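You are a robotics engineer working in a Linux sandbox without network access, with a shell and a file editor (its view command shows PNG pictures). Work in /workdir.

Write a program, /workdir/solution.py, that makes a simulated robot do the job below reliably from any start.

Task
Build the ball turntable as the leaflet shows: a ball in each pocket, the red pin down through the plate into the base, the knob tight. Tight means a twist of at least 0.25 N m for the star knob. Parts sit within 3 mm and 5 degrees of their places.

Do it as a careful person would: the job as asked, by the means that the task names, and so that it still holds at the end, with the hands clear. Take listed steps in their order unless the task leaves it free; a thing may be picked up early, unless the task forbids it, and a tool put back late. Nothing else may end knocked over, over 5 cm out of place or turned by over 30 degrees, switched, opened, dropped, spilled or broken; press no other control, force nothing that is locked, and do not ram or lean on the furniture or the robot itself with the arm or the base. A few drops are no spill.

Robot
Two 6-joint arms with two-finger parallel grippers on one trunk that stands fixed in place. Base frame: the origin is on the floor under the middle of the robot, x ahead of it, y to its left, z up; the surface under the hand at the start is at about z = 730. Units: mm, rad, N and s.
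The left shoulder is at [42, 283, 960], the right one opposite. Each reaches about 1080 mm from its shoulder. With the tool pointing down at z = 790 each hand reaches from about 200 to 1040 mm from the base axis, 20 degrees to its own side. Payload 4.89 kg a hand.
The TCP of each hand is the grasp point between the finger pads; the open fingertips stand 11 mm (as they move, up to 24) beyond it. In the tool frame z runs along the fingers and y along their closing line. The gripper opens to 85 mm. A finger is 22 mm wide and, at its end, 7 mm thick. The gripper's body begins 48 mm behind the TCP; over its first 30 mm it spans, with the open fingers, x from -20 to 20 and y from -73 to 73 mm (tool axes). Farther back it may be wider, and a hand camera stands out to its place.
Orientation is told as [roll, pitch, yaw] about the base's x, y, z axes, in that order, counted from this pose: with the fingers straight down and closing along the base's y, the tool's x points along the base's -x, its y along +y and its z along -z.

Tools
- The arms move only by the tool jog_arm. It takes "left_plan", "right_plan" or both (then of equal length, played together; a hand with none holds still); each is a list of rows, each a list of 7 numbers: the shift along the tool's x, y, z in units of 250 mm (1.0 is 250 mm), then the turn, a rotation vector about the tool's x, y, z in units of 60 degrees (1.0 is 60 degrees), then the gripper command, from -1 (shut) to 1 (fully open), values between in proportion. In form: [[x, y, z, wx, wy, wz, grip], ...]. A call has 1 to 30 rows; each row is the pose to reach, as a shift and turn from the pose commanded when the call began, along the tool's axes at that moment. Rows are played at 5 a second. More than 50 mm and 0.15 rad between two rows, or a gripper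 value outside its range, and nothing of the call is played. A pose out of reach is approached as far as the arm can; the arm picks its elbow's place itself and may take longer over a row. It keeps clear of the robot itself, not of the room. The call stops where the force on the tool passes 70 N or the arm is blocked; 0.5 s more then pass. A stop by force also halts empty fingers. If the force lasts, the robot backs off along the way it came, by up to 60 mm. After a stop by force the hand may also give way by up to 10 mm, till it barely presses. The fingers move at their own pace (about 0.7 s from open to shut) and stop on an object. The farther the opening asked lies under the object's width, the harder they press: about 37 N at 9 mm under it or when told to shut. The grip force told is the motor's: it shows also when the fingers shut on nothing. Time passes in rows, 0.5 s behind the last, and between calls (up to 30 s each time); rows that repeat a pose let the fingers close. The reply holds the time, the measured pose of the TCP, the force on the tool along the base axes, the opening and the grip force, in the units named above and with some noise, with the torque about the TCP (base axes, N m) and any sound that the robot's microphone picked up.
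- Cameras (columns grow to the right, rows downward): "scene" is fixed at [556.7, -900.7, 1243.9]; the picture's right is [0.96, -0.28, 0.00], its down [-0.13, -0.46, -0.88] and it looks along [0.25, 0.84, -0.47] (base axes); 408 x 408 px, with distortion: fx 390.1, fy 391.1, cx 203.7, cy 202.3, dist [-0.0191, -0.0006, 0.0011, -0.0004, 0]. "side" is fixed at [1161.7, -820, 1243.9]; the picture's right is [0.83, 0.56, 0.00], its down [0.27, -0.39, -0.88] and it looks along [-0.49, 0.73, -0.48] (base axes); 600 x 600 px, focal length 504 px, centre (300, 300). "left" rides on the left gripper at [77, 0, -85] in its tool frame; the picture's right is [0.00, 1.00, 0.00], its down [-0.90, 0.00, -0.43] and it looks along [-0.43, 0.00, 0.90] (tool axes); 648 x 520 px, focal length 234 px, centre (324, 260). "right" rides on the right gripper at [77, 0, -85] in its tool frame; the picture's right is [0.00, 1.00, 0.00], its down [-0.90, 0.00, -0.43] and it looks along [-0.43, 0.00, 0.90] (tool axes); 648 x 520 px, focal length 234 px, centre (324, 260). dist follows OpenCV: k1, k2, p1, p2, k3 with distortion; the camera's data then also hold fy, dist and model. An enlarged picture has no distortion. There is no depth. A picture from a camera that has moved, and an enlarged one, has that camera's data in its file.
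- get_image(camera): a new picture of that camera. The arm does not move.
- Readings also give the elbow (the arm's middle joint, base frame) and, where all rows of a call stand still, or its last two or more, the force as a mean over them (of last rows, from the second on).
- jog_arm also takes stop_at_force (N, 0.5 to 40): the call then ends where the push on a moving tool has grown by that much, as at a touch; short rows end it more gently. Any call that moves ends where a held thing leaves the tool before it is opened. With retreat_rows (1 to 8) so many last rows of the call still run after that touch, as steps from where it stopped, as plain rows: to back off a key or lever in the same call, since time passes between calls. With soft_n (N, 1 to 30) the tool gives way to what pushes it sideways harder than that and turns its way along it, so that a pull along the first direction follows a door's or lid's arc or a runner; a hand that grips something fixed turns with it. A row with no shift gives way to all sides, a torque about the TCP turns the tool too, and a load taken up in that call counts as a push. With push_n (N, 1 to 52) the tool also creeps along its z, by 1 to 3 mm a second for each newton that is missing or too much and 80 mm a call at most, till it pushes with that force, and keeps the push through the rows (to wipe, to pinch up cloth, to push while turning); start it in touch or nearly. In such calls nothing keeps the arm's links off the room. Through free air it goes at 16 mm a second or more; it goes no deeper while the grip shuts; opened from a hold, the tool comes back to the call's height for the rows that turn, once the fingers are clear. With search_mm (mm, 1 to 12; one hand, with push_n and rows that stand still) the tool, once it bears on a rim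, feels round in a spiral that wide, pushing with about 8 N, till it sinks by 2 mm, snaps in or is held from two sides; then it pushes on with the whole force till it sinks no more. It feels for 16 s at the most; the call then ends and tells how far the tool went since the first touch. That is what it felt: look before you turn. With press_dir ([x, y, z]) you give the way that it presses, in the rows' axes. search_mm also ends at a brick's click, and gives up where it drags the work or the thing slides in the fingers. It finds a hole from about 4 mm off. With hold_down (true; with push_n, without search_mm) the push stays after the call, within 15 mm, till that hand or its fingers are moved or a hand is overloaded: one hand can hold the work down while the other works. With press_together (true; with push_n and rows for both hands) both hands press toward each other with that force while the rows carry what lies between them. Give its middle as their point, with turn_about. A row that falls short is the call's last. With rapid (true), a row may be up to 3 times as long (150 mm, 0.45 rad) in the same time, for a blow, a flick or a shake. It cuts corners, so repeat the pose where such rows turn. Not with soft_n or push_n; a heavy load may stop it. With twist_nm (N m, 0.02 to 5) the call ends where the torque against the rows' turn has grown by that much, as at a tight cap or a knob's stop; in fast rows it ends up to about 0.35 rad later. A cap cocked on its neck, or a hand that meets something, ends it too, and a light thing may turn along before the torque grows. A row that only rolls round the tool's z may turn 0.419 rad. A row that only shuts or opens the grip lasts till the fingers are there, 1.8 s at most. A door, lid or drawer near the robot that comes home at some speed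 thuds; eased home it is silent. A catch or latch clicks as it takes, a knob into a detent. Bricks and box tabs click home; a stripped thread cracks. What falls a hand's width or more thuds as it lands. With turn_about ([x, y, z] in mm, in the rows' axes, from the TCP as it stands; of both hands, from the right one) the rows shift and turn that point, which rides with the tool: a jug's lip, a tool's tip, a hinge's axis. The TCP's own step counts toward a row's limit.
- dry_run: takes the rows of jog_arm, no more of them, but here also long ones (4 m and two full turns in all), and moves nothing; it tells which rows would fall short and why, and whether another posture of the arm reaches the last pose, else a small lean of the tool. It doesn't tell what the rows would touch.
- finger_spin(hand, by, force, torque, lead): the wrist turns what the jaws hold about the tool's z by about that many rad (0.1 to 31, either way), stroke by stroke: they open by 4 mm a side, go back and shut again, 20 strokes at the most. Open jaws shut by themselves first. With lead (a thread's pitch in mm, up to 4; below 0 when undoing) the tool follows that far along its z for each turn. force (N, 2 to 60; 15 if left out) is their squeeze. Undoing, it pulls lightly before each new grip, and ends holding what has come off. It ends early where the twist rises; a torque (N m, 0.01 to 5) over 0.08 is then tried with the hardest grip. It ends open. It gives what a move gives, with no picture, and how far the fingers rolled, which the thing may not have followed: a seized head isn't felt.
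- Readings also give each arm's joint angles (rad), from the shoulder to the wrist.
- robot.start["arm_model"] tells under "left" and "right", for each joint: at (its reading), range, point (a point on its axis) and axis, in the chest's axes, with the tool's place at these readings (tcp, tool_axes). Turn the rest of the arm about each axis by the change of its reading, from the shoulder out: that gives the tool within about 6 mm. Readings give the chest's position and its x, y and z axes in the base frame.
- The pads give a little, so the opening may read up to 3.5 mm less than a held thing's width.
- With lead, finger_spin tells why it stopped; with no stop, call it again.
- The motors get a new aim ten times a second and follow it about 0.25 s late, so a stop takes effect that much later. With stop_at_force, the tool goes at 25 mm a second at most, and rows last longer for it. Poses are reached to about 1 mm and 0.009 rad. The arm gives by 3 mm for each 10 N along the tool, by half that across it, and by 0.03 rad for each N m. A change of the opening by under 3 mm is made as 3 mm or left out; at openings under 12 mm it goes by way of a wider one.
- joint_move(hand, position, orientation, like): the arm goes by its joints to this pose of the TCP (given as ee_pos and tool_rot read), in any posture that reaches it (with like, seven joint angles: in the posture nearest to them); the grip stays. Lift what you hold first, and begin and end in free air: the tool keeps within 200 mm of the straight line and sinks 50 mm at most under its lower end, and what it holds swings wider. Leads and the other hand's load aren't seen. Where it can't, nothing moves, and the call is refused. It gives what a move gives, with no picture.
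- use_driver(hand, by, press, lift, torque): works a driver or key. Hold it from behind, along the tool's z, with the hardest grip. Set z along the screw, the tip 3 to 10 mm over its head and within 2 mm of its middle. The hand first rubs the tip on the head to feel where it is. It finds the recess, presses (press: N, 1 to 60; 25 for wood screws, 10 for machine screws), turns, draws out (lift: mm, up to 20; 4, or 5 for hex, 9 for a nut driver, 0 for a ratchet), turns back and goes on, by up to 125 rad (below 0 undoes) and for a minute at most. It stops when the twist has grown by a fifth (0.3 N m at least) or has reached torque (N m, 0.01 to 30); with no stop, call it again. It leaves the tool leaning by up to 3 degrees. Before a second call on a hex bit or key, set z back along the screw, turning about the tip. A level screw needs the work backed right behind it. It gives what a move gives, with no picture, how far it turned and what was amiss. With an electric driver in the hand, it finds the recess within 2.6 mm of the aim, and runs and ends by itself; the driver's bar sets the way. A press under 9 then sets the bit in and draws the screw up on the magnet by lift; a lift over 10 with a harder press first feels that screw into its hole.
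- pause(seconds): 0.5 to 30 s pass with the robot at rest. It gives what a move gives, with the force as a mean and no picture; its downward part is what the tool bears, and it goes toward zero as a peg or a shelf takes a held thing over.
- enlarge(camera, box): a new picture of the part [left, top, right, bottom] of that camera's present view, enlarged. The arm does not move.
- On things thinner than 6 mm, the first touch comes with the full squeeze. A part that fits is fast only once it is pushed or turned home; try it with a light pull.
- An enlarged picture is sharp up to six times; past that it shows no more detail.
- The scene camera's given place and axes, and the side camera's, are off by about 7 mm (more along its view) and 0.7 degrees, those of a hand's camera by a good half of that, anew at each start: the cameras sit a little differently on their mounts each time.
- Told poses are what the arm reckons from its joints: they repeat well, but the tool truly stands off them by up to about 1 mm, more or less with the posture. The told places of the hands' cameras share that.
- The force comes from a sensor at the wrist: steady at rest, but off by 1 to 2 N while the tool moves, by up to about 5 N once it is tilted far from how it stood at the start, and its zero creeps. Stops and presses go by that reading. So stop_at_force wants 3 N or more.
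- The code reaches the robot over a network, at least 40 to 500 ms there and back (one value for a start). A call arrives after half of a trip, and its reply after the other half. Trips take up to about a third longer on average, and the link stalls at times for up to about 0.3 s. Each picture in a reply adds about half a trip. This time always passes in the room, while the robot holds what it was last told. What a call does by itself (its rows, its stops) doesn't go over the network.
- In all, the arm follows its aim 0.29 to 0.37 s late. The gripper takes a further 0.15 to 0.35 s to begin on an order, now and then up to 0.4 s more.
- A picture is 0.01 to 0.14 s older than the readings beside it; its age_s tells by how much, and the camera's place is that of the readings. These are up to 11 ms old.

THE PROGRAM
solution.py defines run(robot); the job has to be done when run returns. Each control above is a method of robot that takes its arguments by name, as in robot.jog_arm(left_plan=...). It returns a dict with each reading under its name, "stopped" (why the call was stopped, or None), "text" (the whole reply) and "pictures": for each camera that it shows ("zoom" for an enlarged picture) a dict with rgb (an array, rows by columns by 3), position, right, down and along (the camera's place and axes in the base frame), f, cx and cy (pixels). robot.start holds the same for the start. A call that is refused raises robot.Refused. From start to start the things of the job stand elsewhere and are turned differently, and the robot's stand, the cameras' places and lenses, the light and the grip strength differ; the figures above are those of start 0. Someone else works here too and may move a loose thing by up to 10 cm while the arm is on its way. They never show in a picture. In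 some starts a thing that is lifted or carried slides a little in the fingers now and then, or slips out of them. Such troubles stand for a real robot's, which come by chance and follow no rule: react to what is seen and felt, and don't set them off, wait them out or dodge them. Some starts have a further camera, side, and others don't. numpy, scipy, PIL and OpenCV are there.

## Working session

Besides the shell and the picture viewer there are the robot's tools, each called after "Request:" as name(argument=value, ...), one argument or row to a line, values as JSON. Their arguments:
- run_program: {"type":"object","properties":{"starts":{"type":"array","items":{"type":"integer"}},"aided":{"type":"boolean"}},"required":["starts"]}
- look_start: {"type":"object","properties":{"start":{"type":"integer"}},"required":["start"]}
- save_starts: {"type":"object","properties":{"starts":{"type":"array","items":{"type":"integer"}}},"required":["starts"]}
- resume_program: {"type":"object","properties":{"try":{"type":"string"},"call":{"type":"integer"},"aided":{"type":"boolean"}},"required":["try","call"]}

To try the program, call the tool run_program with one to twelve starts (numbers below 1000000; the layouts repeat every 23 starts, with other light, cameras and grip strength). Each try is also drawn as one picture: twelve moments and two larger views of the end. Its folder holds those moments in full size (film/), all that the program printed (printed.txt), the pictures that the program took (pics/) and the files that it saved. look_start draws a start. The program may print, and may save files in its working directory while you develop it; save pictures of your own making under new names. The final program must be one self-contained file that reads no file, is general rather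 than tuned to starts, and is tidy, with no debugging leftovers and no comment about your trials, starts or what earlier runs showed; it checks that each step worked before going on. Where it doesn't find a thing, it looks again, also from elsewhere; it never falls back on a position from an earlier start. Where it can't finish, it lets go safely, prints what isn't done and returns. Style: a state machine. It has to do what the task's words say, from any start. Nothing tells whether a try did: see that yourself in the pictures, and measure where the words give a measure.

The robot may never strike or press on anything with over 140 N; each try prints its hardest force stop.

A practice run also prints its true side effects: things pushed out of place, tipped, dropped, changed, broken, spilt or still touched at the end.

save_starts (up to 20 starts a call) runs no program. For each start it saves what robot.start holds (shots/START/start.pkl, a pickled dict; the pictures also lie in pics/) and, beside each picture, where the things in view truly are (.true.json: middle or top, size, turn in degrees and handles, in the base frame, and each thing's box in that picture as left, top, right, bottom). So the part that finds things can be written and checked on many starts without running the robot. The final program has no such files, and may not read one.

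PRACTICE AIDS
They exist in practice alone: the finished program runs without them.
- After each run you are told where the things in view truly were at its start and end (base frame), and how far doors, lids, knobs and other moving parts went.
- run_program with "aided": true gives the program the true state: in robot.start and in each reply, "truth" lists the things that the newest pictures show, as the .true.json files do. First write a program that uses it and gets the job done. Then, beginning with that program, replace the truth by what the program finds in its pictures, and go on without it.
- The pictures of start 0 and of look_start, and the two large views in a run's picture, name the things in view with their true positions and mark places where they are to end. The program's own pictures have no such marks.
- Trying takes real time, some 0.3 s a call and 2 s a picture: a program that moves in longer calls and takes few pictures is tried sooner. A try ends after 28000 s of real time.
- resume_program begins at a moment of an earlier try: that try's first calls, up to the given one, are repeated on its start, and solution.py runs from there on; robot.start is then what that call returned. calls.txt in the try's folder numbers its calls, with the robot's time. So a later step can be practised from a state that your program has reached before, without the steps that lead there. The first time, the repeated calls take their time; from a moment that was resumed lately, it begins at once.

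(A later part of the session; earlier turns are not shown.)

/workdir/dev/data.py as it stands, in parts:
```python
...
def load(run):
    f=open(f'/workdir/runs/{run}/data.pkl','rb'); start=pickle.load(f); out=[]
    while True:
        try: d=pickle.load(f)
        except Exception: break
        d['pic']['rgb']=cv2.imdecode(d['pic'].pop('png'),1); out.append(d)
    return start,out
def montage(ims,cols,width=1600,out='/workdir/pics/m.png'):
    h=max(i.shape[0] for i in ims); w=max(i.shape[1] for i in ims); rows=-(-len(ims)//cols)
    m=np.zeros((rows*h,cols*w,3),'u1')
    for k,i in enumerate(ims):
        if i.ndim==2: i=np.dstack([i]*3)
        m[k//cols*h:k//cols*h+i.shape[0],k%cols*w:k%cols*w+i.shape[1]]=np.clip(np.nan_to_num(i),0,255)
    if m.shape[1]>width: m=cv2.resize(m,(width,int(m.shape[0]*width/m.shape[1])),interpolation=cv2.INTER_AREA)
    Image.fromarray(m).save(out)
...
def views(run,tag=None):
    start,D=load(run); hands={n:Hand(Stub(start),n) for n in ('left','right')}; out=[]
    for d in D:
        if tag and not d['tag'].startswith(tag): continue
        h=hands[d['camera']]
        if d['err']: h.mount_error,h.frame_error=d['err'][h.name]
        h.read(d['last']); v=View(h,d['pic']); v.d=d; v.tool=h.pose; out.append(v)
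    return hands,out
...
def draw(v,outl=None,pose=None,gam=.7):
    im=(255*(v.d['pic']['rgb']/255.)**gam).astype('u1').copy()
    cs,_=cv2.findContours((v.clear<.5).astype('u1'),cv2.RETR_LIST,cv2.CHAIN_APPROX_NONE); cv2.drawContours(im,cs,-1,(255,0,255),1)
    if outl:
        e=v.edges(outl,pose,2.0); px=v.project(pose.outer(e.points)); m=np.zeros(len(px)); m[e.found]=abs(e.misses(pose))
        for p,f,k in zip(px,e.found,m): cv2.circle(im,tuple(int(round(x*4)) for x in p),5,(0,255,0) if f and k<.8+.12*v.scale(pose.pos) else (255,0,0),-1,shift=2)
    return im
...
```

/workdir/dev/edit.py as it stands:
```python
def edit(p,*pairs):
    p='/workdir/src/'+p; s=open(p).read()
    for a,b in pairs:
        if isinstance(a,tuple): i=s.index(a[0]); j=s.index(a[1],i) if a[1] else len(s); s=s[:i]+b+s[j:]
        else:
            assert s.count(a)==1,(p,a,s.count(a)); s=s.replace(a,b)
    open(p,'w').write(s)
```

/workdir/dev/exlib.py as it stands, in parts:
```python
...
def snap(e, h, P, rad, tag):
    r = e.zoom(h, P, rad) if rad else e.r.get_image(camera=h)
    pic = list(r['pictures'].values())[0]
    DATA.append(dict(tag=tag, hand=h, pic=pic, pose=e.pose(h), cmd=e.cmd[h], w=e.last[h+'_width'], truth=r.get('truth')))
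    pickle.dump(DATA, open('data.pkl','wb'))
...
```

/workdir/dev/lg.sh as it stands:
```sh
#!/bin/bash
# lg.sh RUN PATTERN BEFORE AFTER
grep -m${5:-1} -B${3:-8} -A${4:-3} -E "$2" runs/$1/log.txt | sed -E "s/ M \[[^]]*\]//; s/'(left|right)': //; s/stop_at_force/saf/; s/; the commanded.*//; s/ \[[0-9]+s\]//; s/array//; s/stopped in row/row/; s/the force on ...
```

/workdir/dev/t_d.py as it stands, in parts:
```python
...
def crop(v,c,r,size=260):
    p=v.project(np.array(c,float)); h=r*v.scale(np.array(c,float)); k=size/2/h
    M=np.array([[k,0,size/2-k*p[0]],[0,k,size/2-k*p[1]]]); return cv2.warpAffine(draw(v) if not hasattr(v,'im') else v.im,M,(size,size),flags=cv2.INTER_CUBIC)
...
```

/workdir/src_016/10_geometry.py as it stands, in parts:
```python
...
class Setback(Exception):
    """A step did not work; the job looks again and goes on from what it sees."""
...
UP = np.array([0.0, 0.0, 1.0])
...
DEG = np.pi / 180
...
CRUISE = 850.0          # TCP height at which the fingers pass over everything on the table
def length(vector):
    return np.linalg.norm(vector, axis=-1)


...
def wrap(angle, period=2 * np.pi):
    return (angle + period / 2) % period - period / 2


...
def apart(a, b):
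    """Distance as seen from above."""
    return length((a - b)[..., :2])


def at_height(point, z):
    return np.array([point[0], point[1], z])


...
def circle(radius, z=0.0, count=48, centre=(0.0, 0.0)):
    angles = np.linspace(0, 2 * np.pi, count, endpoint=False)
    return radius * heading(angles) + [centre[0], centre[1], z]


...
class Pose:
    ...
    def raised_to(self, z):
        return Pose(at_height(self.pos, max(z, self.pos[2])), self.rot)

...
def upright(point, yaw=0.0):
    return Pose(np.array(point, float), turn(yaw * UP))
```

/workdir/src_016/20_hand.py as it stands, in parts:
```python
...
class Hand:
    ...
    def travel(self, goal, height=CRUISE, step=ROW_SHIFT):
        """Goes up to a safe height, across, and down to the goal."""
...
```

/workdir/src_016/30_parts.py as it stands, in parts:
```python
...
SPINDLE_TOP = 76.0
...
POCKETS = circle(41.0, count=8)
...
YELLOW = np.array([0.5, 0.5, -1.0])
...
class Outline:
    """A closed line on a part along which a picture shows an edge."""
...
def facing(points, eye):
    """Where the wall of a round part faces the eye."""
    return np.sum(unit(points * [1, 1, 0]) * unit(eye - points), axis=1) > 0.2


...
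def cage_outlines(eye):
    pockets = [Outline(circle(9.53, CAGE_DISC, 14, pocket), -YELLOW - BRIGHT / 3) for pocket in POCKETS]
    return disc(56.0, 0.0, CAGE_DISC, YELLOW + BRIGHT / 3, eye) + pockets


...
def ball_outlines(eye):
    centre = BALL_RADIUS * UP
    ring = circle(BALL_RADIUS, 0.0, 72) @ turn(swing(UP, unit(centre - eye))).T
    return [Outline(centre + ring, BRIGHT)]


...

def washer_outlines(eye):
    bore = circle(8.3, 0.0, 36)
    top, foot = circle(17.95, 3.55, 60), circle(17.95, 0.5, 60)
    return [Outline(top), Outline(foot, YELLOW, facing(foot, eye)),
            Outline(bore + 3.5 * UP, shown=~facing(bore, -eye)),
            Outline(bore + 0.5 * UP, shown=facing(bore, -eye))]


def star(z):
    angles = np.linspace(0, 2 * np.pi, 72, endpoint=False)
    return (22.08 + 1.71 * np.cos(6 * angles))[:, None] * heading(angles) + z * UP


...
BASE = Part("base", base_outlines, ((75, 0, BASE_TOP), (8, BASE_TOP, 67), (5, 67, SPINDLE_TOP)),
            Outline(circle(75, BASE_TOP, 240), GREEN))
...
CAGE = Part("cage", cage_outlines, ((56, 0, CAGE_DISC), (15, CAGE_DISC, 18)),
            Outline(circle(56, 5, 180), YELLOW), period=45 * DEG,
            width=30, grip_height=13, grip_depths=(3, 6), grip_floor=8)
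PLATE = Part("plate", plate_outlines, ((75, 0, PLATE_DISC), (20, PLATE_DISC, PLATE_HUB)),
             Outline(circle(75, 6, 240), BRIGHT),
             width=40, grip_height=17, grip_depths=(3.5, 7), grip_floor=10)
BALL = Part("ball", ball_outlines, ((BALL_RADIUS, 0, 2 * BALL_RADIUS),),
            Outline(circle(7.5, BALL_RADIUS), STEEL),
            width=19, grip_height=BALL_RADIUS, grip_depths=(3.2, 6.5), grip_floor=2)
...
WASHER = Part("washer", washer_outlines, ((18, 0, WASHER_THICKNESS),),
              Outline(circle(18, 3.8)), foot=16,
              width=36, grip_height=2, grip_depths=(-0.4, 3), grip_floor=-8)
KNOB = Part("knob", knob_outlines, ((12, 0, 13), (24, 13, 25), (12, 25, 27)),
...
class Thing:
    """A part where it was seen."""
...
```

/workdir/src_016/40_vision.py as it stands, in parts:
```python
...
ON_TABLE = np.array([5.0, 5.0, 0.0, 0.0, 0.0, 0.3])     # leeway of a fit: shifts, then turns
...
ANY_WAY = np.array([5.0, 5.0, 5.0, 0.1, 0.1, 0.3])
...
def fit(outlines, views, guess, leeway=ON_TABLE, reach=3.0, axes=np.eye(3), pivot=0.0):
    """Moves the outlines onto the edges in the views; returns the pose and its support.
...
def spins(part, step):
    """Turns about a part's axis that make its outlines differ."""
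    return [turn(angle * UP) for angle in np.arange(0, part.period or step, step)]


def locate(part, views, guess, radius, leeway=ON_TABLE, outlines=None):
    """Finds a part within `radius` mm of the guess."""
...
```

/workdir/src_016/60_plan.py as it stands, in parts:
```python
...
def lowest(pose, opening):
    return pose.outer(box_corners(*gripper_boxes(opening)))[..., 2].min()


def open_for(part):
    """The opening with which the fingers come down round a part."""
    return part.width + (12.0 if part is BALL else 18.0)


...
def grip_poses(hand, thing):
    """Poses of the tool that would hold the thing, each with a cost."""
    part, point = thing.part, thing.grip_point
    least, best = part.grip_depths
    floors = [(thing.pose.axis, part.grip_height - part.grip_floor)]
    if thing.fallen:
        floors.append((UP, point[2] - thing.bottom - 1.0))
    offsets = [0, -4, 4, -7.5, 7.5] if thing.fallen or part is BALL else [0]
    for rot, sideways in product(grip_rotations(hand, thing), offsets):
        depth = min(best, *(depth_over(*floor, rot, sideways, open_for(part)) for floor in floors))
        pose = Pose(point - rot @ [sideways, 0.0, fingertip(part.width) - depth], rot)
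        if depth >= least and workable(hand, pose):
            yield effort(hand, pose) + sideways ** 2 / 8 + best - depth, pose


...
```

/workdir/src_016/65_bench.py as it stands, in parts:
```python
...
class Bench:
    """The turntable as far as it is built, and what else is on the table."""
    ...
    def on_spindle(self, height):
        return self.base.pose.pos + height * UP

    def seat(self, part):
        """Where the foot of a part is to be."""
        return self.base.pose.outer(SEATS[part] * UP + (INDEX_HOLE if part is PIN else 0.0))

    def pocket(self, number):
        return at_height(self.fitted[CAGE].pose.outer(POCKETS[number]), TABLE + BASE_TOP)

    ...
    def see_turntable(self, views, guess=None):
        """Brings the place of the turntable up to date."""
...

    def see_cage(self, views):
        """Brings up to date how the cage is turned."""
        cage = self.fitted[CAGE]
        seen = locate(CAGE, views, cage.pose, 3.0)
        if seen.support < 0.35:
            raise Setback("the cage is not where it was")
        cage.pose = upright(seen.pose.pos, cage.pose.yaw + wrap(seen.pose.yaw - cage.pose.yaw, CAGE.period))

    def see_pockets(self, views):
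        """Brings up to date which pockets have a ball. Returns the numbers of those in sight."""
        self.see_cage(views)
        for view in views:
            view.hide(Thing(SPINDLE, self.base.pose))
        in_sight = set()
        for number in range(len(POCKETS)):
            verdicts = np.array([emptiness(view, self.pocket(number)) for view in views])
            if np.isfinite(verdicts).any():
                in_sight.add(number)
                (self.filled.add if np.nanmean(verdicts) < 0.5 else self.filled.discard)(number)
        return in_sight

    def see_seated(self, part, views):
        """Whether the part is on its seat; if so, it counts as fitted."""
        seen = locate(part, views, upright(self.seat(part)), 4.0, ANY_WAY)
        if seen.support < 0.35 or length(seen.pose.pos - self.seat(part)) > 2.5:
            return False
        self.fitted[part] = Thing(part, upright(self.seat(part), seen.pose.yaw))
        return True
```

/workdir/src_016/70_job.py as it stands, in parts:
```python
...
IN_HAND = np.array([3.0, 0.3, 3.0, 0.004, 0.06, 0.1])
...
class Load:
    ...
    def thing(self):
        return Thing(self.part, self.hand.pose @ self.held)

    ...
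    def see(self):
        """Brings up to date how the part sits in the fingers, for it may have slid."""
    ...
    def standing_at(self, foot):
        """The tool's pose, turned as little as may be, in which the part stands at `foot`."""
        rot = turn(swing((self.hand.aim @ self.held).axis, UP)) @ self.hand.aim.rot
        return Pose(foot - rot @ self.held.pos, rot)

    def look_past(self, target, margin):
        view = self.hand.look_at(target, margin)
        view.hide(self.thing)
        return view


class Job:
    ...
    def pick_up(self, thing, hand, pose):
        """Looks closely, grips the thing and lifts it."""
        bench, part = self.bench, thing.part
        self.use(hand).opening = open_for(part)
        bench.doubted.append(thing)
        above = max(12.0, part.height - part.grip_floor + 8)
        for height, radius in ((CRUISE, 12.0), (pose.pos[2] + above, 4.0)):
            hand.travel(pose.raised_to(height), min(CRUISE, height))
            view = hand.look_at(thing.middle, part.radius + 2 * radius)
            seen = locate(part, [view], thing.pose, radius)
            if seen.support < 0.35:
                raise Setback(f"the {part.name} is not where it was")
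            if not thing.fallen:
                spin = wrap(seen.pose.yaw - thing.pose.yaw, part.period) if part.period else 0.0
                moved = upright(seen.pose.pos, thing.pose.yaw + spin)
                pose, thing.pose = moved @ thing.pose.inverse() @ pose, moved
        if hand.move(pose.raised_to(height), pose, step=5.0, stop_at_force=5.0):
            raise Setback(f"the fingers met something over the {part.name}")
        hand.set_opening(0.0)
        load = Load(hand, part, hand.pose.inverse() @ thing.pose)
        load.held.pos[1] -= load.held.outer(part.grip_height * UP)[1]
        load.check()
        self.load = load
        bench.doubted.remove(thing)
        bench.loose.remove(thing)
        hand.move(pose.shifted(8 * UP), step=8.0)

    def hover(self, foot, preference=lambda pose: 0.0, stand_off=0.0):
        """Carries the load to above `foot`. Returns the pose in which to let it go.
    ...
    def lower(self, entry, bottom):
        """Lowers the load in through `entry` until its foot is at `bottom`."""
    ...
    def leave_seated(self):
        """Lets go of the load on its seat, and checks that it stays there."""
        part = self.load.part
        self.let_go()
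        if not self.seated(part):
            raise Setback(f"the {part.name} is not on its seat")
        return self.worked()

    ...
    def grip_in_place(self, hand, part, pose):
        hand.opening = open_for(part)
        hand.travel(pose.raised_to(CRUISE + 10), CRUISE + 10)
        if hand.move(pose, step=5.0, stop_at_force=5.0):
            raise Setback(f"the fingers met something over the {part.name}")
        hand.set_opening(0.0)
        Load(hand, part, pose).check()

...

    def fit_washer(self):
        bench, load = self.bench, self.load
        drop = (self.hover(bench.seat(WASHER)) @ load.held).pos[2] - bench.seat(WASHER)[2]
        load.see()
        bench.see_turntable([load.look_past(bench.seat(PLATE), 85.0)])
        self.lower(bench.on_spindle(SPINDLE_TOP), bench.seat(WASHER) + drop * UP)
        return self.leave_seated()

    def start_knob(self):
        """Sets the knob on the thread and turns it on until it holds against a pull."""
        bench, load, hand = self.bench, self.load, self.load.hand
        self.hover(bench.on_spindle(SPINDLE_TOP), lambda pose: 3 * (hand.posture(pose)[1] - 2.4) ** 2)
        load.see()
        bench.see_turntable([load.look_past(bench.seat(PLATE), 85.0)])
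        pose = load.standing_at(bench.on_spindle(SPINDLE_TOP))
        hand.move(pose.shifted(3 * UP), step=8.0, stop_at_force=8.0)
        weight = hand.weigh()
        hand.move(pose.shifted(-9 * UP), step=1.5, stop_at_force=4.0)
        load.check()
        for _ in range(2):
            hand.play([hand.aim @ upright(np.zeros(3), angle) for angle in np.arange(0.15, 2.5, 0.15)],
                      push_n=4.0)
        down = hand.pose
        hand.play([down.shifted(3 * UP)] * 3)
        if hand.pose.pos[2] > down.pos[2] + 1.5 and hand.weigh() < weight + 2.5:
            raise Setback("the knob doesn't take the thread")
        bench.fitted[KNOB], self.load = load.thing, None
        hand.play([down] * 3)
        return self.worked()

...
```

View /workdir/pics/m.png

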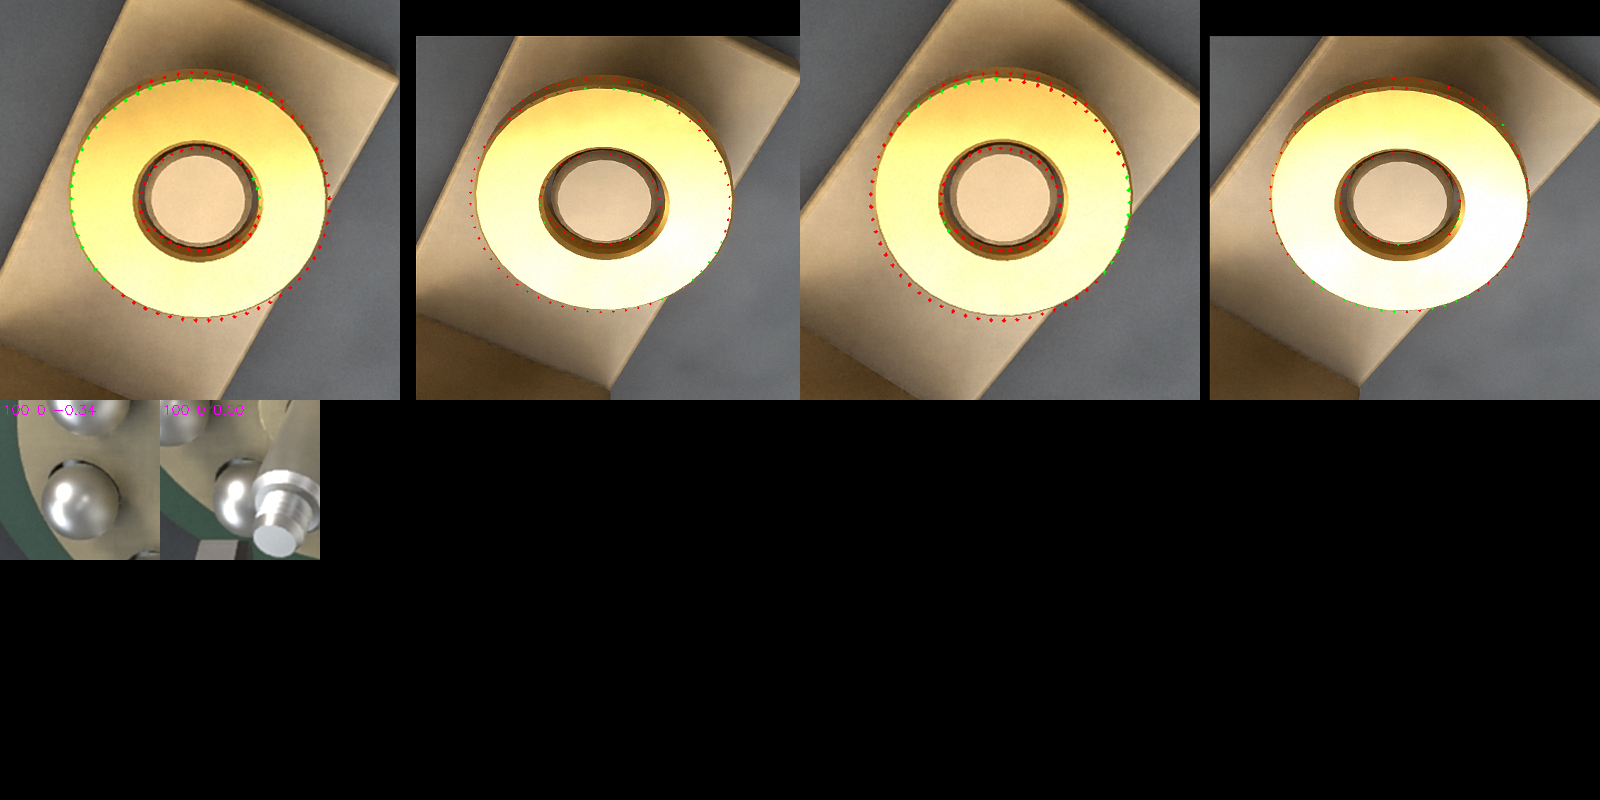

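```bash
cd /workdir/dev && cat > t_o.py <<'E'
from t_d import *
from multiprocessing import Pool
import glob,os
def model(r,z,b,bz):
    def f(eye):
        bore=circle(8.3,0.,36); top,foot=circle(r,z,60),circle(17.95,.5,60); tb=circle(b,bz,36)
        return [Outline(top),Outline(foot,YELLOW,facing(foot,eye)),Outline(tb,shown=~facing(bore,-eye)),Outline(bore+.5*UP,shown=facing(bore,-eye))]
    return f
M=[model(17.95,3.55,8.3,3.5),model(17.85,3.65,8.45,3.65),model(17.75,3.75,8.55,3.75),model(17.7,3.8,8.6,3.8)]
def job(run):
    hands,V=views(run); out=[]; seat=[]
    for v in V:
        T=v.d['truth'] or []; w=[t for t in T if 'washer' in t['name']]; tag=v.d['tag']
        if not w: continue
        c=np.array(w[0]['centre'])
        if tag.startswith('pick_up') and apart(c,v.tool.pos)<14 and abs(c[2]-748)<1:
            R=[locate(WASHER,[v],upright(at_height(c,746)+[1,1,0]),4.,outlines=m) for m in M]; out.append(('pick',run,[t.support for t in R],[t.middle-c for t in R]))
        if tag.startswith('see<fit_washer'):
            g=v.tool@Pose(*v.d['load'][1:]); R=[Thing(WASHER,*fit(m,[v],g,IN_HAND,4.,v.tool.rot,2)) for m in M]; out.append(('held',run,[t.support for t in R],[(t.middle-c)@v.tool.rot for t in R]))
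        if 'seated' in tag.split('<')[0] and 'fit_washer' in tag and abs(c[2]-795)<1: seat.append(v)
        if len(seat)==2:
            R=[locate(WASHER,seat,upright(c-2*UP),4.,ANY_WAY,m) for m in M]; out.append(('seat',run,[t.support for t in R],[t.middle-c for t in R])); seat=[]
    V2=[v for v in V if 'seated<leave_seated<fit_' in v.d['tag'] and any(t['name']=='turntable plate' and t['centre'][2]==781 for t in v.d['truth'] or []) and 'fit_disc' in v.d['tag']][-2:]
    if V2:
        c=np.array([t for t in V2[0].d['truth'] if t['name']=='turntable plate'][0]['centre']); R=[locate(WASHER,V2,upright(at_height(c,793)),4.,ANY_WAY,m) for m in M]; out.append(('none',run,[-t.support for t in R],[t.middle-c for t in R]))
    return out
O=sum(Pool(2).map(job,sorted(os.path.basename(p) for p in glob.glob('../runs/01[36]_*')),1),[])
for kind in ('pick','held','seat','none'):
    S=np.array([o[2] for o in O if o[0]==kind]); E=np.array([o[3] for o in O if o[0]==kind])
    for k in range(len(M)): print(kind,len(S),k,np.sort(S[:,k])[:4],np.median(S[:,k]).round(2),'err',E[:,k].mean(0),E[:,k].std(0))
E
python3 t_o.py
```

```text
pick 53 0 [0.31 0.33 0.35 0.48] 0.71 err [-0.25 -0.28  0.  ] [0.6  0.72 0.  ]
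pick 53 1 [0.4  0.42 0.59 0.62] 0.74 err [-0.26 -0.26  0.  ] [0.6  0.67 0.  ]
pick 53 2 [0.42 0.5  0.57 0.62] 0.77 err [-0.25 -0.26  0.  ] [0.6  0.65 0.  ]
pick 53 3 [0.43 0.49 0.58 0.58] 0.72 err [-0.24 -0.25  0.  ] [0.61 0.65 0.  ]
held 23 0 [0.5  0.6  0.66 0.66] 0.72 err [ 0.39 -0.31  0.03] [0.87 0.67 0.47]
held 23 1 [0.55 0.66 0.69 0.69] 0.73 err [ 0.19 -0.32  0.32] [0.79 0.66 0.41]
held 23 2 [0.63 0.65 0.69 0.69] 0.76 err [ 0.13 -0.31  0.39] [0.72 0.67 0.45]
held 23 3 [0.65 0.66 0.66 0.68] 0.79 err [ 0.17 -0.31  0.32] [0.74 0.67 0.48]
seat 23 0 [0.41 0.51 0.55 0.55] 0.61 err [-0.16 -0.36  0.32] [0.67 0.61 0.67]
seat 23 1 [0.48 0.54 0.55 0.56] 0.59 err [-0.1  -0.39  0.23] [0.66 0.6  0.54]
seat 23 2 [0.5  0.52 0.54 0.55] 0.59 err [-0.12 -0.42  0.39] [0.66 0.6  0.5 ]
seat 23 3 [0.5  0.51 0.52 0.53] 0.57 err [-0.12 -0.43  0.46] [0.66 0.59 0.5 ]
none 12 0 [-0.35 -0.34 -0.32 -0.3 ] -0.23 err [-0.39  0.01 11.22] [1.06 0.71 1.17]
none 12 1 [-0.33 -0.33 -0.32 -0.32] -0.26 err [-0.46 -0.01 11.48] [1.06 0.63 1.32]
none 12 2 [-0.41 -0.37 -0.36 -0.35] -0.29 err [-0.52  0.04 11.81] [1.41 0.84 1.74]
none 12 3 [-0.43 -0.37 -0.34 -0.32] -0.29 err [-0.61  0.01 11.9 ] [1.2  0.79 1.34]
```

```bash
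cd /workdir && dev/lg.sh 016_start102 "PRINT take" 16 0 | cut -c1-150; python3 - <<'E'
import pickle,zlib
f=open('/workdir/runs/016_start102/snap.pkl','rb')
while True:
    try: d=pickle.load(f)
    except Exception: break
    s=pickle.loads(zlib.decompress(d['z'])); b=s['job']['bench'][1]
    if d['state'] in('take','count_balls','recover') and 50<d['n']<260: print(d['n'],d['state'],sorted(x[1] for x in b['filled'][1]),end=' | ')
E
```

```text
173 441.0  {9, 'saf': 5.0} [756.2, -432.6, 756.9] [0.0, 0.0, -0.215] F [-0.3, 0.4, -0.2] w 31.3 0.1 
174 442.9  {4} [756.2, -432.6, 756.9] [0.0, 0.0, -0.215] F [0.1, 0.4, -0.1] w 18.7 20.7 
175 444.0  {2} [756.1, -432.5, 763.9] [0.0, 0.002, -0.215] F [0.0, 0.2, -0.5] w 18.7 21.1 
# STATE fit_ball 175
176 458.1  {18} [890.9, -98.1, 848.8] [-0.002, -0.002, 0.22] F [-0.2, 0.2, -0.6] w 18.7 20.1 
177 enlarge look_past<fit_ball
# seen see_cage cage [850.9 -92.6 750. ] moved [-0.1  0.   0. ] sup 0.58 tilt 0.0 truth- (([-0.9,  0.6,  0. ]), 0, -9.0)
178 459.3  {2} [891.1, -98.4, 830.9] [-0.003, -0.002, 0.22] F [-0.1, 0.6, 0.0] w 18.7 20.6 
179 462.2  {11, 'saf': 4.0} [891.2, -97.9, 785.7] [-0.002, -0.002, 0.22] F [-0.3, 0.5, -0.2] w 18.7 20.7 
180 464.1  {4} [891.2, -97.9, 785.8] [-0.002, -0.002, 0.22] F [0.0, 0.5, 0.1] w 23.0 0.0 
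# MOVED steel ball [890.0, -98.0, 760.0] -88.0 54 last 
181 465.4  {3} [891.3, -98.2, 795.7] [-0.003, -0.002, 0.22] F [-0.1, 0.1, -0.8] w 23.0 0.1 
182 466.7  {3} [891.4, -97.9, 848.2] [-0.002, -0.002, 0.22] F [-0.3, -0.2, -0.9] w 23.0 0.2 
183 enlarge fit_ball
# seen see_cage cage [851.1 -92.7 750. ] moved [ 0.2 -0.2  0. ] sup 0.42 tilt 0.0 truth- (([-1.1,  0.7,  0. ]), 0, -9.0)
# STATE take 183
# PRINT take: no ball in sight
63 take [] | 78 take [0] | 93 take [0, 3] | 108 take [0, 3, 6] | 123 take [0, 3, 5, 6] | 138 take [0, 1, 3, 5, 6] | 153 take [0, 1, 3, 4, 5, 6] | 168 take [0, 1, 2, 3, 4, 5, 6] | 183 take [0, 3, 4, 5, 6, 7] | 183 recover [0, 3, 4, 5, 6, 7] | 210 count_balls [0, 1, 2, 3, 4, 5, 6, 7] | 214 take [0, 1, 2, 3, 4, 5, 6, 7] | 
```

```bash
cd /workdir/dev && cat > t_q.py <<'E'
from t_d import *
hands,V=views('016_start102'); ims=[]
for v in V:
    if v.d['n'] in (177,183):
        c=np.array([851,-92.7,750.]); 
        for y in (-9,-14,-20):
            pose,s=fit(CAGE.outlines,[v],upright(c,(y+0)*DEG),ON_TABLE,2.0); print(v.d['n'],y,np.degrees(pose.yaw).round(1),round(s,2),end=' | ')
        f=locate(CAGE,[v],upright(c,-9*DEG),3.0); print(np.degrees(f.pose.yaw),f.support)
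        v.im=draw(v,CAGE.outlines,f.pose,.8); ims.append(crop(v,c,70,500))
montage(ims,2)
E
python3 t_q.py; python3 - <<'E'
import pickle,zlib,numpy as np
f=open('/workdir/runs/016_start102/snap.pkl','rb')
while True:
    try: d=pickle.load(f)
    except Exception: break
    s=pickle.loads(zlib.decompress(d['z'])); b=s['job']['bench'][1]
    if d['state'] in('take','count_balls') and 50<d['n']<215: R=b['fitted'][1][0][1][1]['pose'][1]['rot'][1]; print(d['n'],np.degrees(np.arctan2(R[1,0],R[0,0])).round(1),end=' | ')
E
```

```text
177 -9 -8.8 0.61 | 177 -14 -9.3 0.58 | 177 -20 -19.0 0.43 | -8.838814517657255 0.6141304347826086
183 -9 -9.7 0.54 | 183 -14 -9.7 0.54 | 183 -20 -20.4 0.42 | 0.5753180474069661 0.45652173913043476
63 35.9 | 78 36.0 | 93 36.2 | 108 36.1 | 123 36.0 | 138 36.0 | 153 36.1 | 168 36.2 | 183 25.4 | 210 36.3 | 214 36.1 | 
```

View /workdir/pics/m.png

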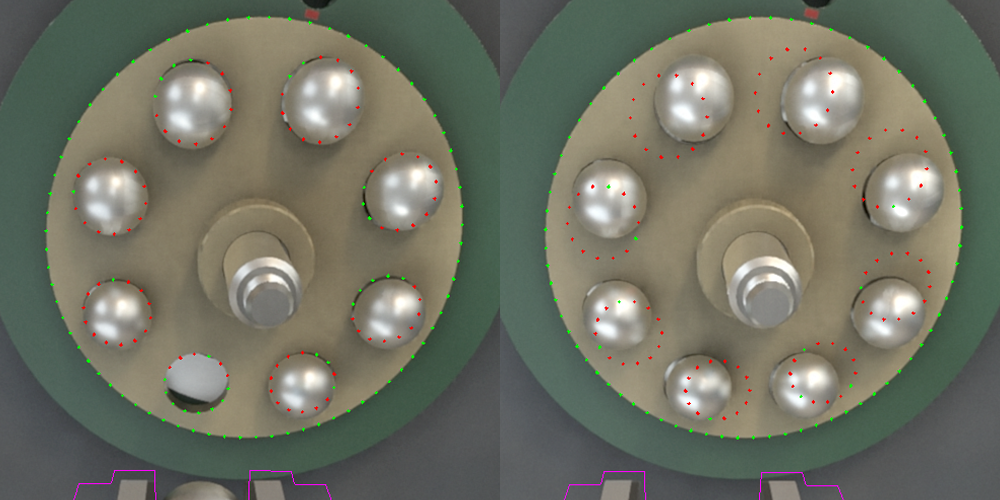

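```bash
cd /workdir && cat > /tmp/e.py <<'E'
import sys; sys.path.insert(0,'/workdir/dev')
from edit import edit
edit('30_parts.py',(('def washer_outlines','def star'),'''def washer_outlines(eye):
    foot, bore = circle(17.95, 0.5, 60), circle(8.3, 0.5, 36)
    far_side = facing(bore, -eye)
    return [Outline(circle(17.75, 3.75, 60)), Outline(foot, YELLOW, facing(foot, eye)),
            Outline(circle(8.55, 3.75, 36), shown=~far_side), Outline(bore, shown=far_side)]


'''),
("grip_depths=(-0.4, 3), grip_floor=-8","grip_depths=(-0.4, 6), grip_floor=-4.5"))
edit('40_vision.py',("for angle in np.arange(0, part.period or step, step)]","for angle in np.arange(0, part.period or step, step) - part.period / 2]"))
edit('60_plan.py',("if thing.fallen or part is BALL else","if thing.fallen or part in (BALL, WASHER) else"))
edit('65_bench.py',
(('    def see_cage','    def see_pockets'),'''    def cage_outlines(self, eye):
        """The cage's outlines, with those of the balls where they hide their pockets."""
        top, foot, *pockets = cage_outlines(eye)
        for number in self.filled:
            ball, = ball_outlines(eye - POCKETS[number])
            pockets[number] = Outline(POCKETS[number] + ball.points[::4], -YELLOW)
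        return [top, foot, *pockets]

    def see_cage(self, views):
        """Brings up to date how the cage is turned."""
        seen = locate(CAGE, views, self.fitted[CAGE].pose, 3.0, outlines=self.cage_outlines)
        if seen.support < 0.35:
            raise Setback("the cage is not where it was")
        self.fitted[CAGE] = seen

'''),
('''        if seen.support < 0.35 or length(seen.pose.pos - self.seat(part)) > 2.5:
''','''        if seen.support < 0.42 or length((seen.pose.pos - self.seat(part)) / [2.5, 2.5, 2.0]) > 1:
'''))
edit('70_job.py',
('''        hand.opening = open_for(part)
        hand.travel(pose.raised_to(CRUISE + 10)''','''        hand.opening = open_for(part) + 16
        hand.travel(pose.raised_to(CRUISE + 10)'''),
(('    def fit_washer','    def start_knob'),'''    def fit_washer(self):
        """The fingers reach below the washer, so it slides the last few mm down the spindle."""
        bench, load = self.bench, self.load
        self.hover(bench.seat(WASHER))
        load.see()
        bench.see_turntable([load.look_past(bench.seat(PLATE), 85.0)])
        overhang = -lowest(load.standing_at(np.zeros(3)), WASHER.width)
        self.lower(bench.on_spindle(SPINDLE_TOP), bench.seat(WASHER) + max(0.0, overhang + 1.5) * UP)
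        return self.leave_seated()

'''),
('''                spin = wrap(seen.pose.yaw - thing.pose.yaw, part.period) if part.period else 0.0
                moved = upright(seen.pose.pos, thing.pose.yaw + spin)
''','''                moved = seen.pose if part.period else Pose(seen.pose.pos, thing.pose.rot)
'''))
E
python3 /tmp/e.py; ./build.sh; cd dev; cat > t_r.py <<'E'
from t_d import *
from multiprocessing import Pool
import glob,os
def job(run):
    hands,V=views(run); out=[]
    for v in V:
        T=v.d['truth'] or []
        if v.d['tag'].startswith(('fit_ball','look_past<fit_ball','pocket_views')):
            cage=[t for t in T if t['name']=='ball cage']
            if not cage: continue
            c=np.array(cage[0]['centre']); b=Bench(); b.base=Thing(BASE,upright([c[0],c[1],730])); yaw=cage[0]['yaw']*DEG
            b.fitted[CAGE]=Thing(CAGE,upright([c[0],c[1],750],yaw)); B=np.array([t['centre'] for t in T if 'steel' in t['name'] and t['centre'][2]<765]+[[0,0,0]])
            b.filled={n for n in range(8) if apart(B,b.pocket(n)).min()<5}; k=len(b.filled)
            if v.d['tag'].startswith('fit_ball') and b.filled: b.filled.pop()
            b.fitted[CAGE].pose=upright([c[0]+.7,c[1],750],yaw+((v.d['n']*7)%21-10)*DEG)
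            b.see_cage([v]); f=b.fitted[CAGE]; out.append((k,f.support,wrap(f.pose.yaw-yaw)/DEG,apart(f.pose.pos,c)))
    return out
O=np.array(sum(Pool(2).map(job,sorted(os.path.basename(p) for p in glob.glob('../runs/016_*')),1),[]))
for k in (0,2,4,6,7,8): o=O[O[:,0]==k]; print(k,len(o),'sup',o[:,1].min().round(2),'yaw',o[:,2].min().round(1),o[:,2].max().round(1),'xy',o[:,3].max().round(1))
E
python3 t_r.py; python3 t_f.py $(cd ../runs; ls -d 016_*) | sed 's/start//'
```

```text
0 12 sup 0.78 yaw -0.4 0.5 xy 1.8
2 24 sup 0.67 yaw -0.5 0.5 xy 2.0
4 24 sup 0.59 yaw -0.5 0.5 xy 1.7
6 24 sup 0.5 yaw -0.6 0.6 xy 2.2
7 24 sup 0.51 yaw -0.6 0.8 xy 2.1
8 40 sup 0.41 yaw -3.2 1.6 xy 1.8
100 cage:1 0.77/0.00 plate:1 0.73/0.00 pin:1 0.82/0.00 washer:1 0.56/0.00 knob:1 0.68/0.00 ball:8 0.76/0.00 7s
101 cage:1 0.71/0.00 plate:1 0.67/0.00 pin:1 0.74/0.00 washer:1 0.52/0.00 knob:1 0.66/0.00 ball:8 0.66/0.00 6s
102 cage:1 0.71/0.00 plate:1 0.60/0.00 pin:1 0.80/0.00 washer:1 0.56/0.00 knob:1 0.72/0.00 ball:8 0.69/0.39 6s
103 cage:1 0.87/0.00 plate:1 0.64/0.00 pin:1 0.80/0.00 washer:1 0.61/0.00 knob:1 0.61/0.00 ball:8 0.72/0.00 6s
92 cage:1 0.89/0.00 plate:1 0.74/0.00 pin:1 0.85/0.00 washer:1 0.59/0.00 knob:1 0.47/0.00 ball:8 0.65/0.00 6s
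93 cage:1 0.63/0.00 plate:1 0.60/0.00 pin:1 0.77/0.00 washer:1 0.50/0.00 knob:1 0.43/0.00 ball:8 0.63/0.00 6s
94 cage:1 0.78/0.00 plate:1 0.64/0.00 pin:1 0.88/0.00 washer:1 0.62/0.00 knob:1 0.56/0.00 ball:8 0.72/0.00 6s
95 cage:1 0.74/0.00 plate:1 0.71/0.00 pin:1 0.72/0.00 washer:1 0.55/0.00 knob:1 0.58/0.00 ball:8 0.84/0.00 6s
96 cage:1 0.82/0.00 plate:1 0.70/0.00 pin:1 0.79/0.00 washer:1 0.56/0.00 knob:1 0.75/0.00 ball:8 0.69/0.00 6s
97 cage:1 0.82/0.00 plate:1 0.71/0.00 pin:1 0.82/0.00 washer:1 0.62/0.00 knob:1 0.75/0.00 ball:8 0.67/0.00 6s
98 cage:1 0.72/0.00 plate:1 0.70/0.00 pin:1 0.83/0.00 washer:1 0.60/0.00 knob:1 0.68/0.00 ball:8 0.71/0.00 6s
99 cage:1 0.83/0.00 plate:1 0.68/0.00 pin:1 0.85/0.00 washer:1 0.57/0.00 knob:1 0.68/0.00 ball:8 0.76/0.39 7s
```

```bash
cd /workdir && ls && wc -l src/*.py && cat build.sh && cat dev/x.py && cat dev/hook.py
```

```text
__pycache__
build.sh
chk.py
dev
pics
runs
shots
show.py
solution.py
src
src_013
src_016
start0
  119 src/10_geometry.py
  229 src/20_hand.py
  198 src/30_parts.py
  319 src/40_vision.py
  136 src/50_table.py
  156 src/60_plan.py
  143 src/65_bench.py
  525 src/70_job.py
 1825 total
#!/bin/bash
cd /workdir; cat src/*.py > dev/core.py; cp dev/core.py solution.py
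if [ -n "$1" ]; then cat dev/rec.py "$@" >> solution.py; fi
python3 -m py_compile solution.py
RNG = {}
def INJECT(r, load, rows, kw):
    if len(rows) >= 7 and not getattr(load, 'hit', 0):
        load.hit = 1; k = int(RNG['r'].integers(0, max(1, len(rows) - 4)))
        for row in rows[k:k + 4]: row[6] = 2 * (load.part.width + 7) / 85 - 1
        r.say('INJECT', load.part.name, k, len(rows), load.thing.middle)
def EXPERIMENT(job, r, say):
    RNG['r'] = np.random.default_rng(int(abs(r.start['left_ee_pos'][0] * 100)))
    job.survey(); bench = job.bench
    for part in (PIN, WASHER, KNOB, BALL, BALL, BALL, CAGE, PLATE):
        try:
            things = [t for t in bench.loose if t.part is part]; thing = things[RNG['r'].integers(len(things))]
            plan = plan_grip(job.hands, thing, bench.obstacles(but=thing), bench.seat(part))
            job.pick_up(thing, *plan); job.hover(bench.seat(part))
        except Exception as e: say('EXC', repr(e)[:90])
        r.pause(seconds=4.0); job.clear_hands()
    try: job.survey()
    except Setback as e: say(e)
    T = {}
    for hand in job.hands:
        job.use(hand).travel(hand.within_reach(Pose(np.array([700, hand.shoulder[1] * .5, 1050.]), POINTING_DOWN))); hand.look([0, 0, 648, 520])
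        for t in r.truth: T[t['name'], tuple(t['centre'])] = t
    for t in T.values():
        say('TRUE', t['name'], t['centre'], t['yaw'], t['tilt'])
        c = np.array(t['centre'])
        if t['name'] in NAMES.values() and 'base' not in t['name'] and ('steel' not in t['name'] or c[2] > 741) and c[2] > 725:
            hand = job.use(max(job.hands, key=lambda h: h.spare_reach(Pose(c + 100 * UP, POINTING_DOWN))))
            try: CLOSE(hand, c + RNG['r'].uniform(-8, 8, 3), max(t['size']) / 2 + 25)
            except Setback as e: say(e)
def CLOSE(hand, c, m): return [hand.inspect(c, m, 200.0, roll, lean) for roll, lean in ((-1.2, 0), (0, 25 * DEG), (1.2, 0))]
NAMES=dict(base='turntable base',cage='ball cage',plate='turntable plate',ball='steel ball',pin='index pin',washer='thrust washer',knob='star knob')
np.set_printoptions(suppress=True, precision=1, linewidth=200)
import sys, base64, builtins, traceback
PARTS = {p.name: p for p in (BASE, CAGE, PLATE, BALL, PIN, WASHER, KNOB)}
def flat(x, job):
    if isinstance(x, Part): return ('Part', x.name)
    if isinstance(x, Hand): return ('Hand', x.name)
    if isinstance(x, (Pose, Thing, Load, Bench)): return (type(x).__name__, {k: flat(v, job) for k, v in vars(x).items()})
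    if isinstance(x, dict): return ('dict', [(flat(k, job), flat(v, job)) for k, v in x.items()])
    if isinstance(x, (list, set)): return (type(x).__name__, [flat(v, job) for v in x])
    if callable(x): return ('state', x.__name__)
    return ('v', x)
def unflat(x, job):
    k, v = x
    if k == 'Part': return PARTS[v]
    if k == 'Hand': return [h for h in job.hands if h.name == v][0]
    if k == 'dict': return {unflat(a, job): unflat(b, job) for a, b in v}
    if k in ('list', 'set'): return getattr(builtins, k)(unflat(a, job) for a in v)
    if k == 'state': return getattr(job, v, None)
    if k == 'v': return v
    o = object.__new__(globals()[k]); o.__dict__.update({a: unflat(b, job) for a, b in v.items()}); return o
def run(robot):
    r = Recorder(robot); S = pickle.loads(zlib.decompress(base64.b64decode(SNAP))) if 'SNAP' in globals() else None
    if S: r.start = S['start']; r.n = S['n']
    pickle.dump(dict({k: v for k, v in r.start.items() if k != 'pictures'}, focals={n: r.start['pictures'][n]['f'] for n in ('left', 'right')}), r.f)
    job = Job(r); r.hands = job.hands; r.job = job
    def say(*a): print('#', *a, file=r.log, flush=True)
    r.say = say
    def true(thing):
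        c = [t for t in (r.truth or []) if t['name'] == NAMES[thing.part.name]]
        t = min(c, key=lambda t: length(np.array(t['centre']) - thing.middle)) if c else None
        return t and (np.array(t['centre']) - thing.middle, t['tilt'], t['yaw'])
    def tilt(p): return round(np.degrees(np.arccos(min(1, p.axis[2]))), 1)
    g = globals(); loc, see, look = locate, Load.see, Hand.look
    def locate2(part, views, guess, radius, *a, **k):
        t = loc(part, views, guess, radius, *a, **k); who = sys._getframe(1).f_code.co_name
        if who not in ('find', '<listcomp>'): say('seen', who, part.name, t.pose.pos, 'moved', t.pose.pos - guess.pos, 'sup', round(t.support, 2), 'tilt', tilt(t.pose), 'truth-', true(t))
        return t
    def see2(self, *a):
        old = self.thing; res = see(self, *a)
        say('held', self.part.name, 'fit-exp', self.thing.middle - old.middle, 'tilt', tilt(old.pose), tilt(self.thing.pose), 'truth-exp', true(old))
        return res
    def tagged(self, box):
        f = sys._getframe(1); names = []
        while f and len(names) < 4:
            if f.f_code.co_name not in ('look_at', 'run', '<module>', '<listcomp>', 'inspect', 'see2', 'wrapped'): names.append(f.f_code.co_name)
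            f = f.f_back
        r.tag = '<'.join(n for n in names if not n.startswith('_')); return look(self, box)
    g['locate'], Load.see, Hand.look = locate2, see2, tagged
    def printed(*a): say('PRINT', *a)
    g['print'] = lambda *a, **k: builtins.print(*a, **k) if k else printed(*a)
    snaps = open('snap.pkl', 'wb')
    start = dict({k: v for k, v in r.start.items() if k != 'truth'}, pictures={n: dict(rgb=np.broadcast_to(np.uint8(0), (520, 648, 1)), f=r.start['pictures'][n]['f']) for n in ('left', 'right')})
    def wrap_state(name):
        f = getattr(Job, name)
        def wrapped(self):
            say('STATE', name, r.n)
            pickle.dump(dict(n=r.n, state=name, z=zlib.compress(pickle.dumps(dict(n=r.n, state=name, start=start, job={k: flat(v, job) for k, v in vars(job).items() if k not in ('robot', 'hands', 'overview')},
                hands=[{k: flat(v, job) for k, v in vars(h).items() if k != 'robot'} for h in job.hands])))), snaps); snaps.flush()
            try: return f(self)
            finally:
                if name == 'search': say('loose', [(t.part.name, [int(x) for x in t.pose.pos], round(float(t.support), 2), tilt(t.pose)) for t in job.bench.loose])
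        wrapped.__name__ = name; setattr(Job, name, wrapped)
    for name in ('survey', 'search', 'take', 'set_down', 'fit_disc', 'fit_ball', 'count_balls', 'line_up_holes', 'fit_pin', 'fit_washer', 'start_knob', 'tighten', 'straighten_pin', 'recover', 'give_up', 'finish'):
        if hasattr(Job, name): wrap_state(name)
    if S:
        vars(job).update({k: unflat(v, job) for k, v in S['job'].items()})
        for h, d in zip(job.hands, S['hands']): vars(h).update({k: unflat(v, job) for k, v in d.items()})
        first = getattr(job, globals().get('STATE') or S['state'])
        def once(): del job.survey; return first
        job.survey = once
    r.inject = g.get('INJECT')
    if 'EXPERIMENT' in g: return EXPERIMENT(job, r, say)
    job.run()
    say('END', [(t['name'].split()[-1], t['centre'], t['yaw'], t['tilt']) for t in (r.truth or [])])
```

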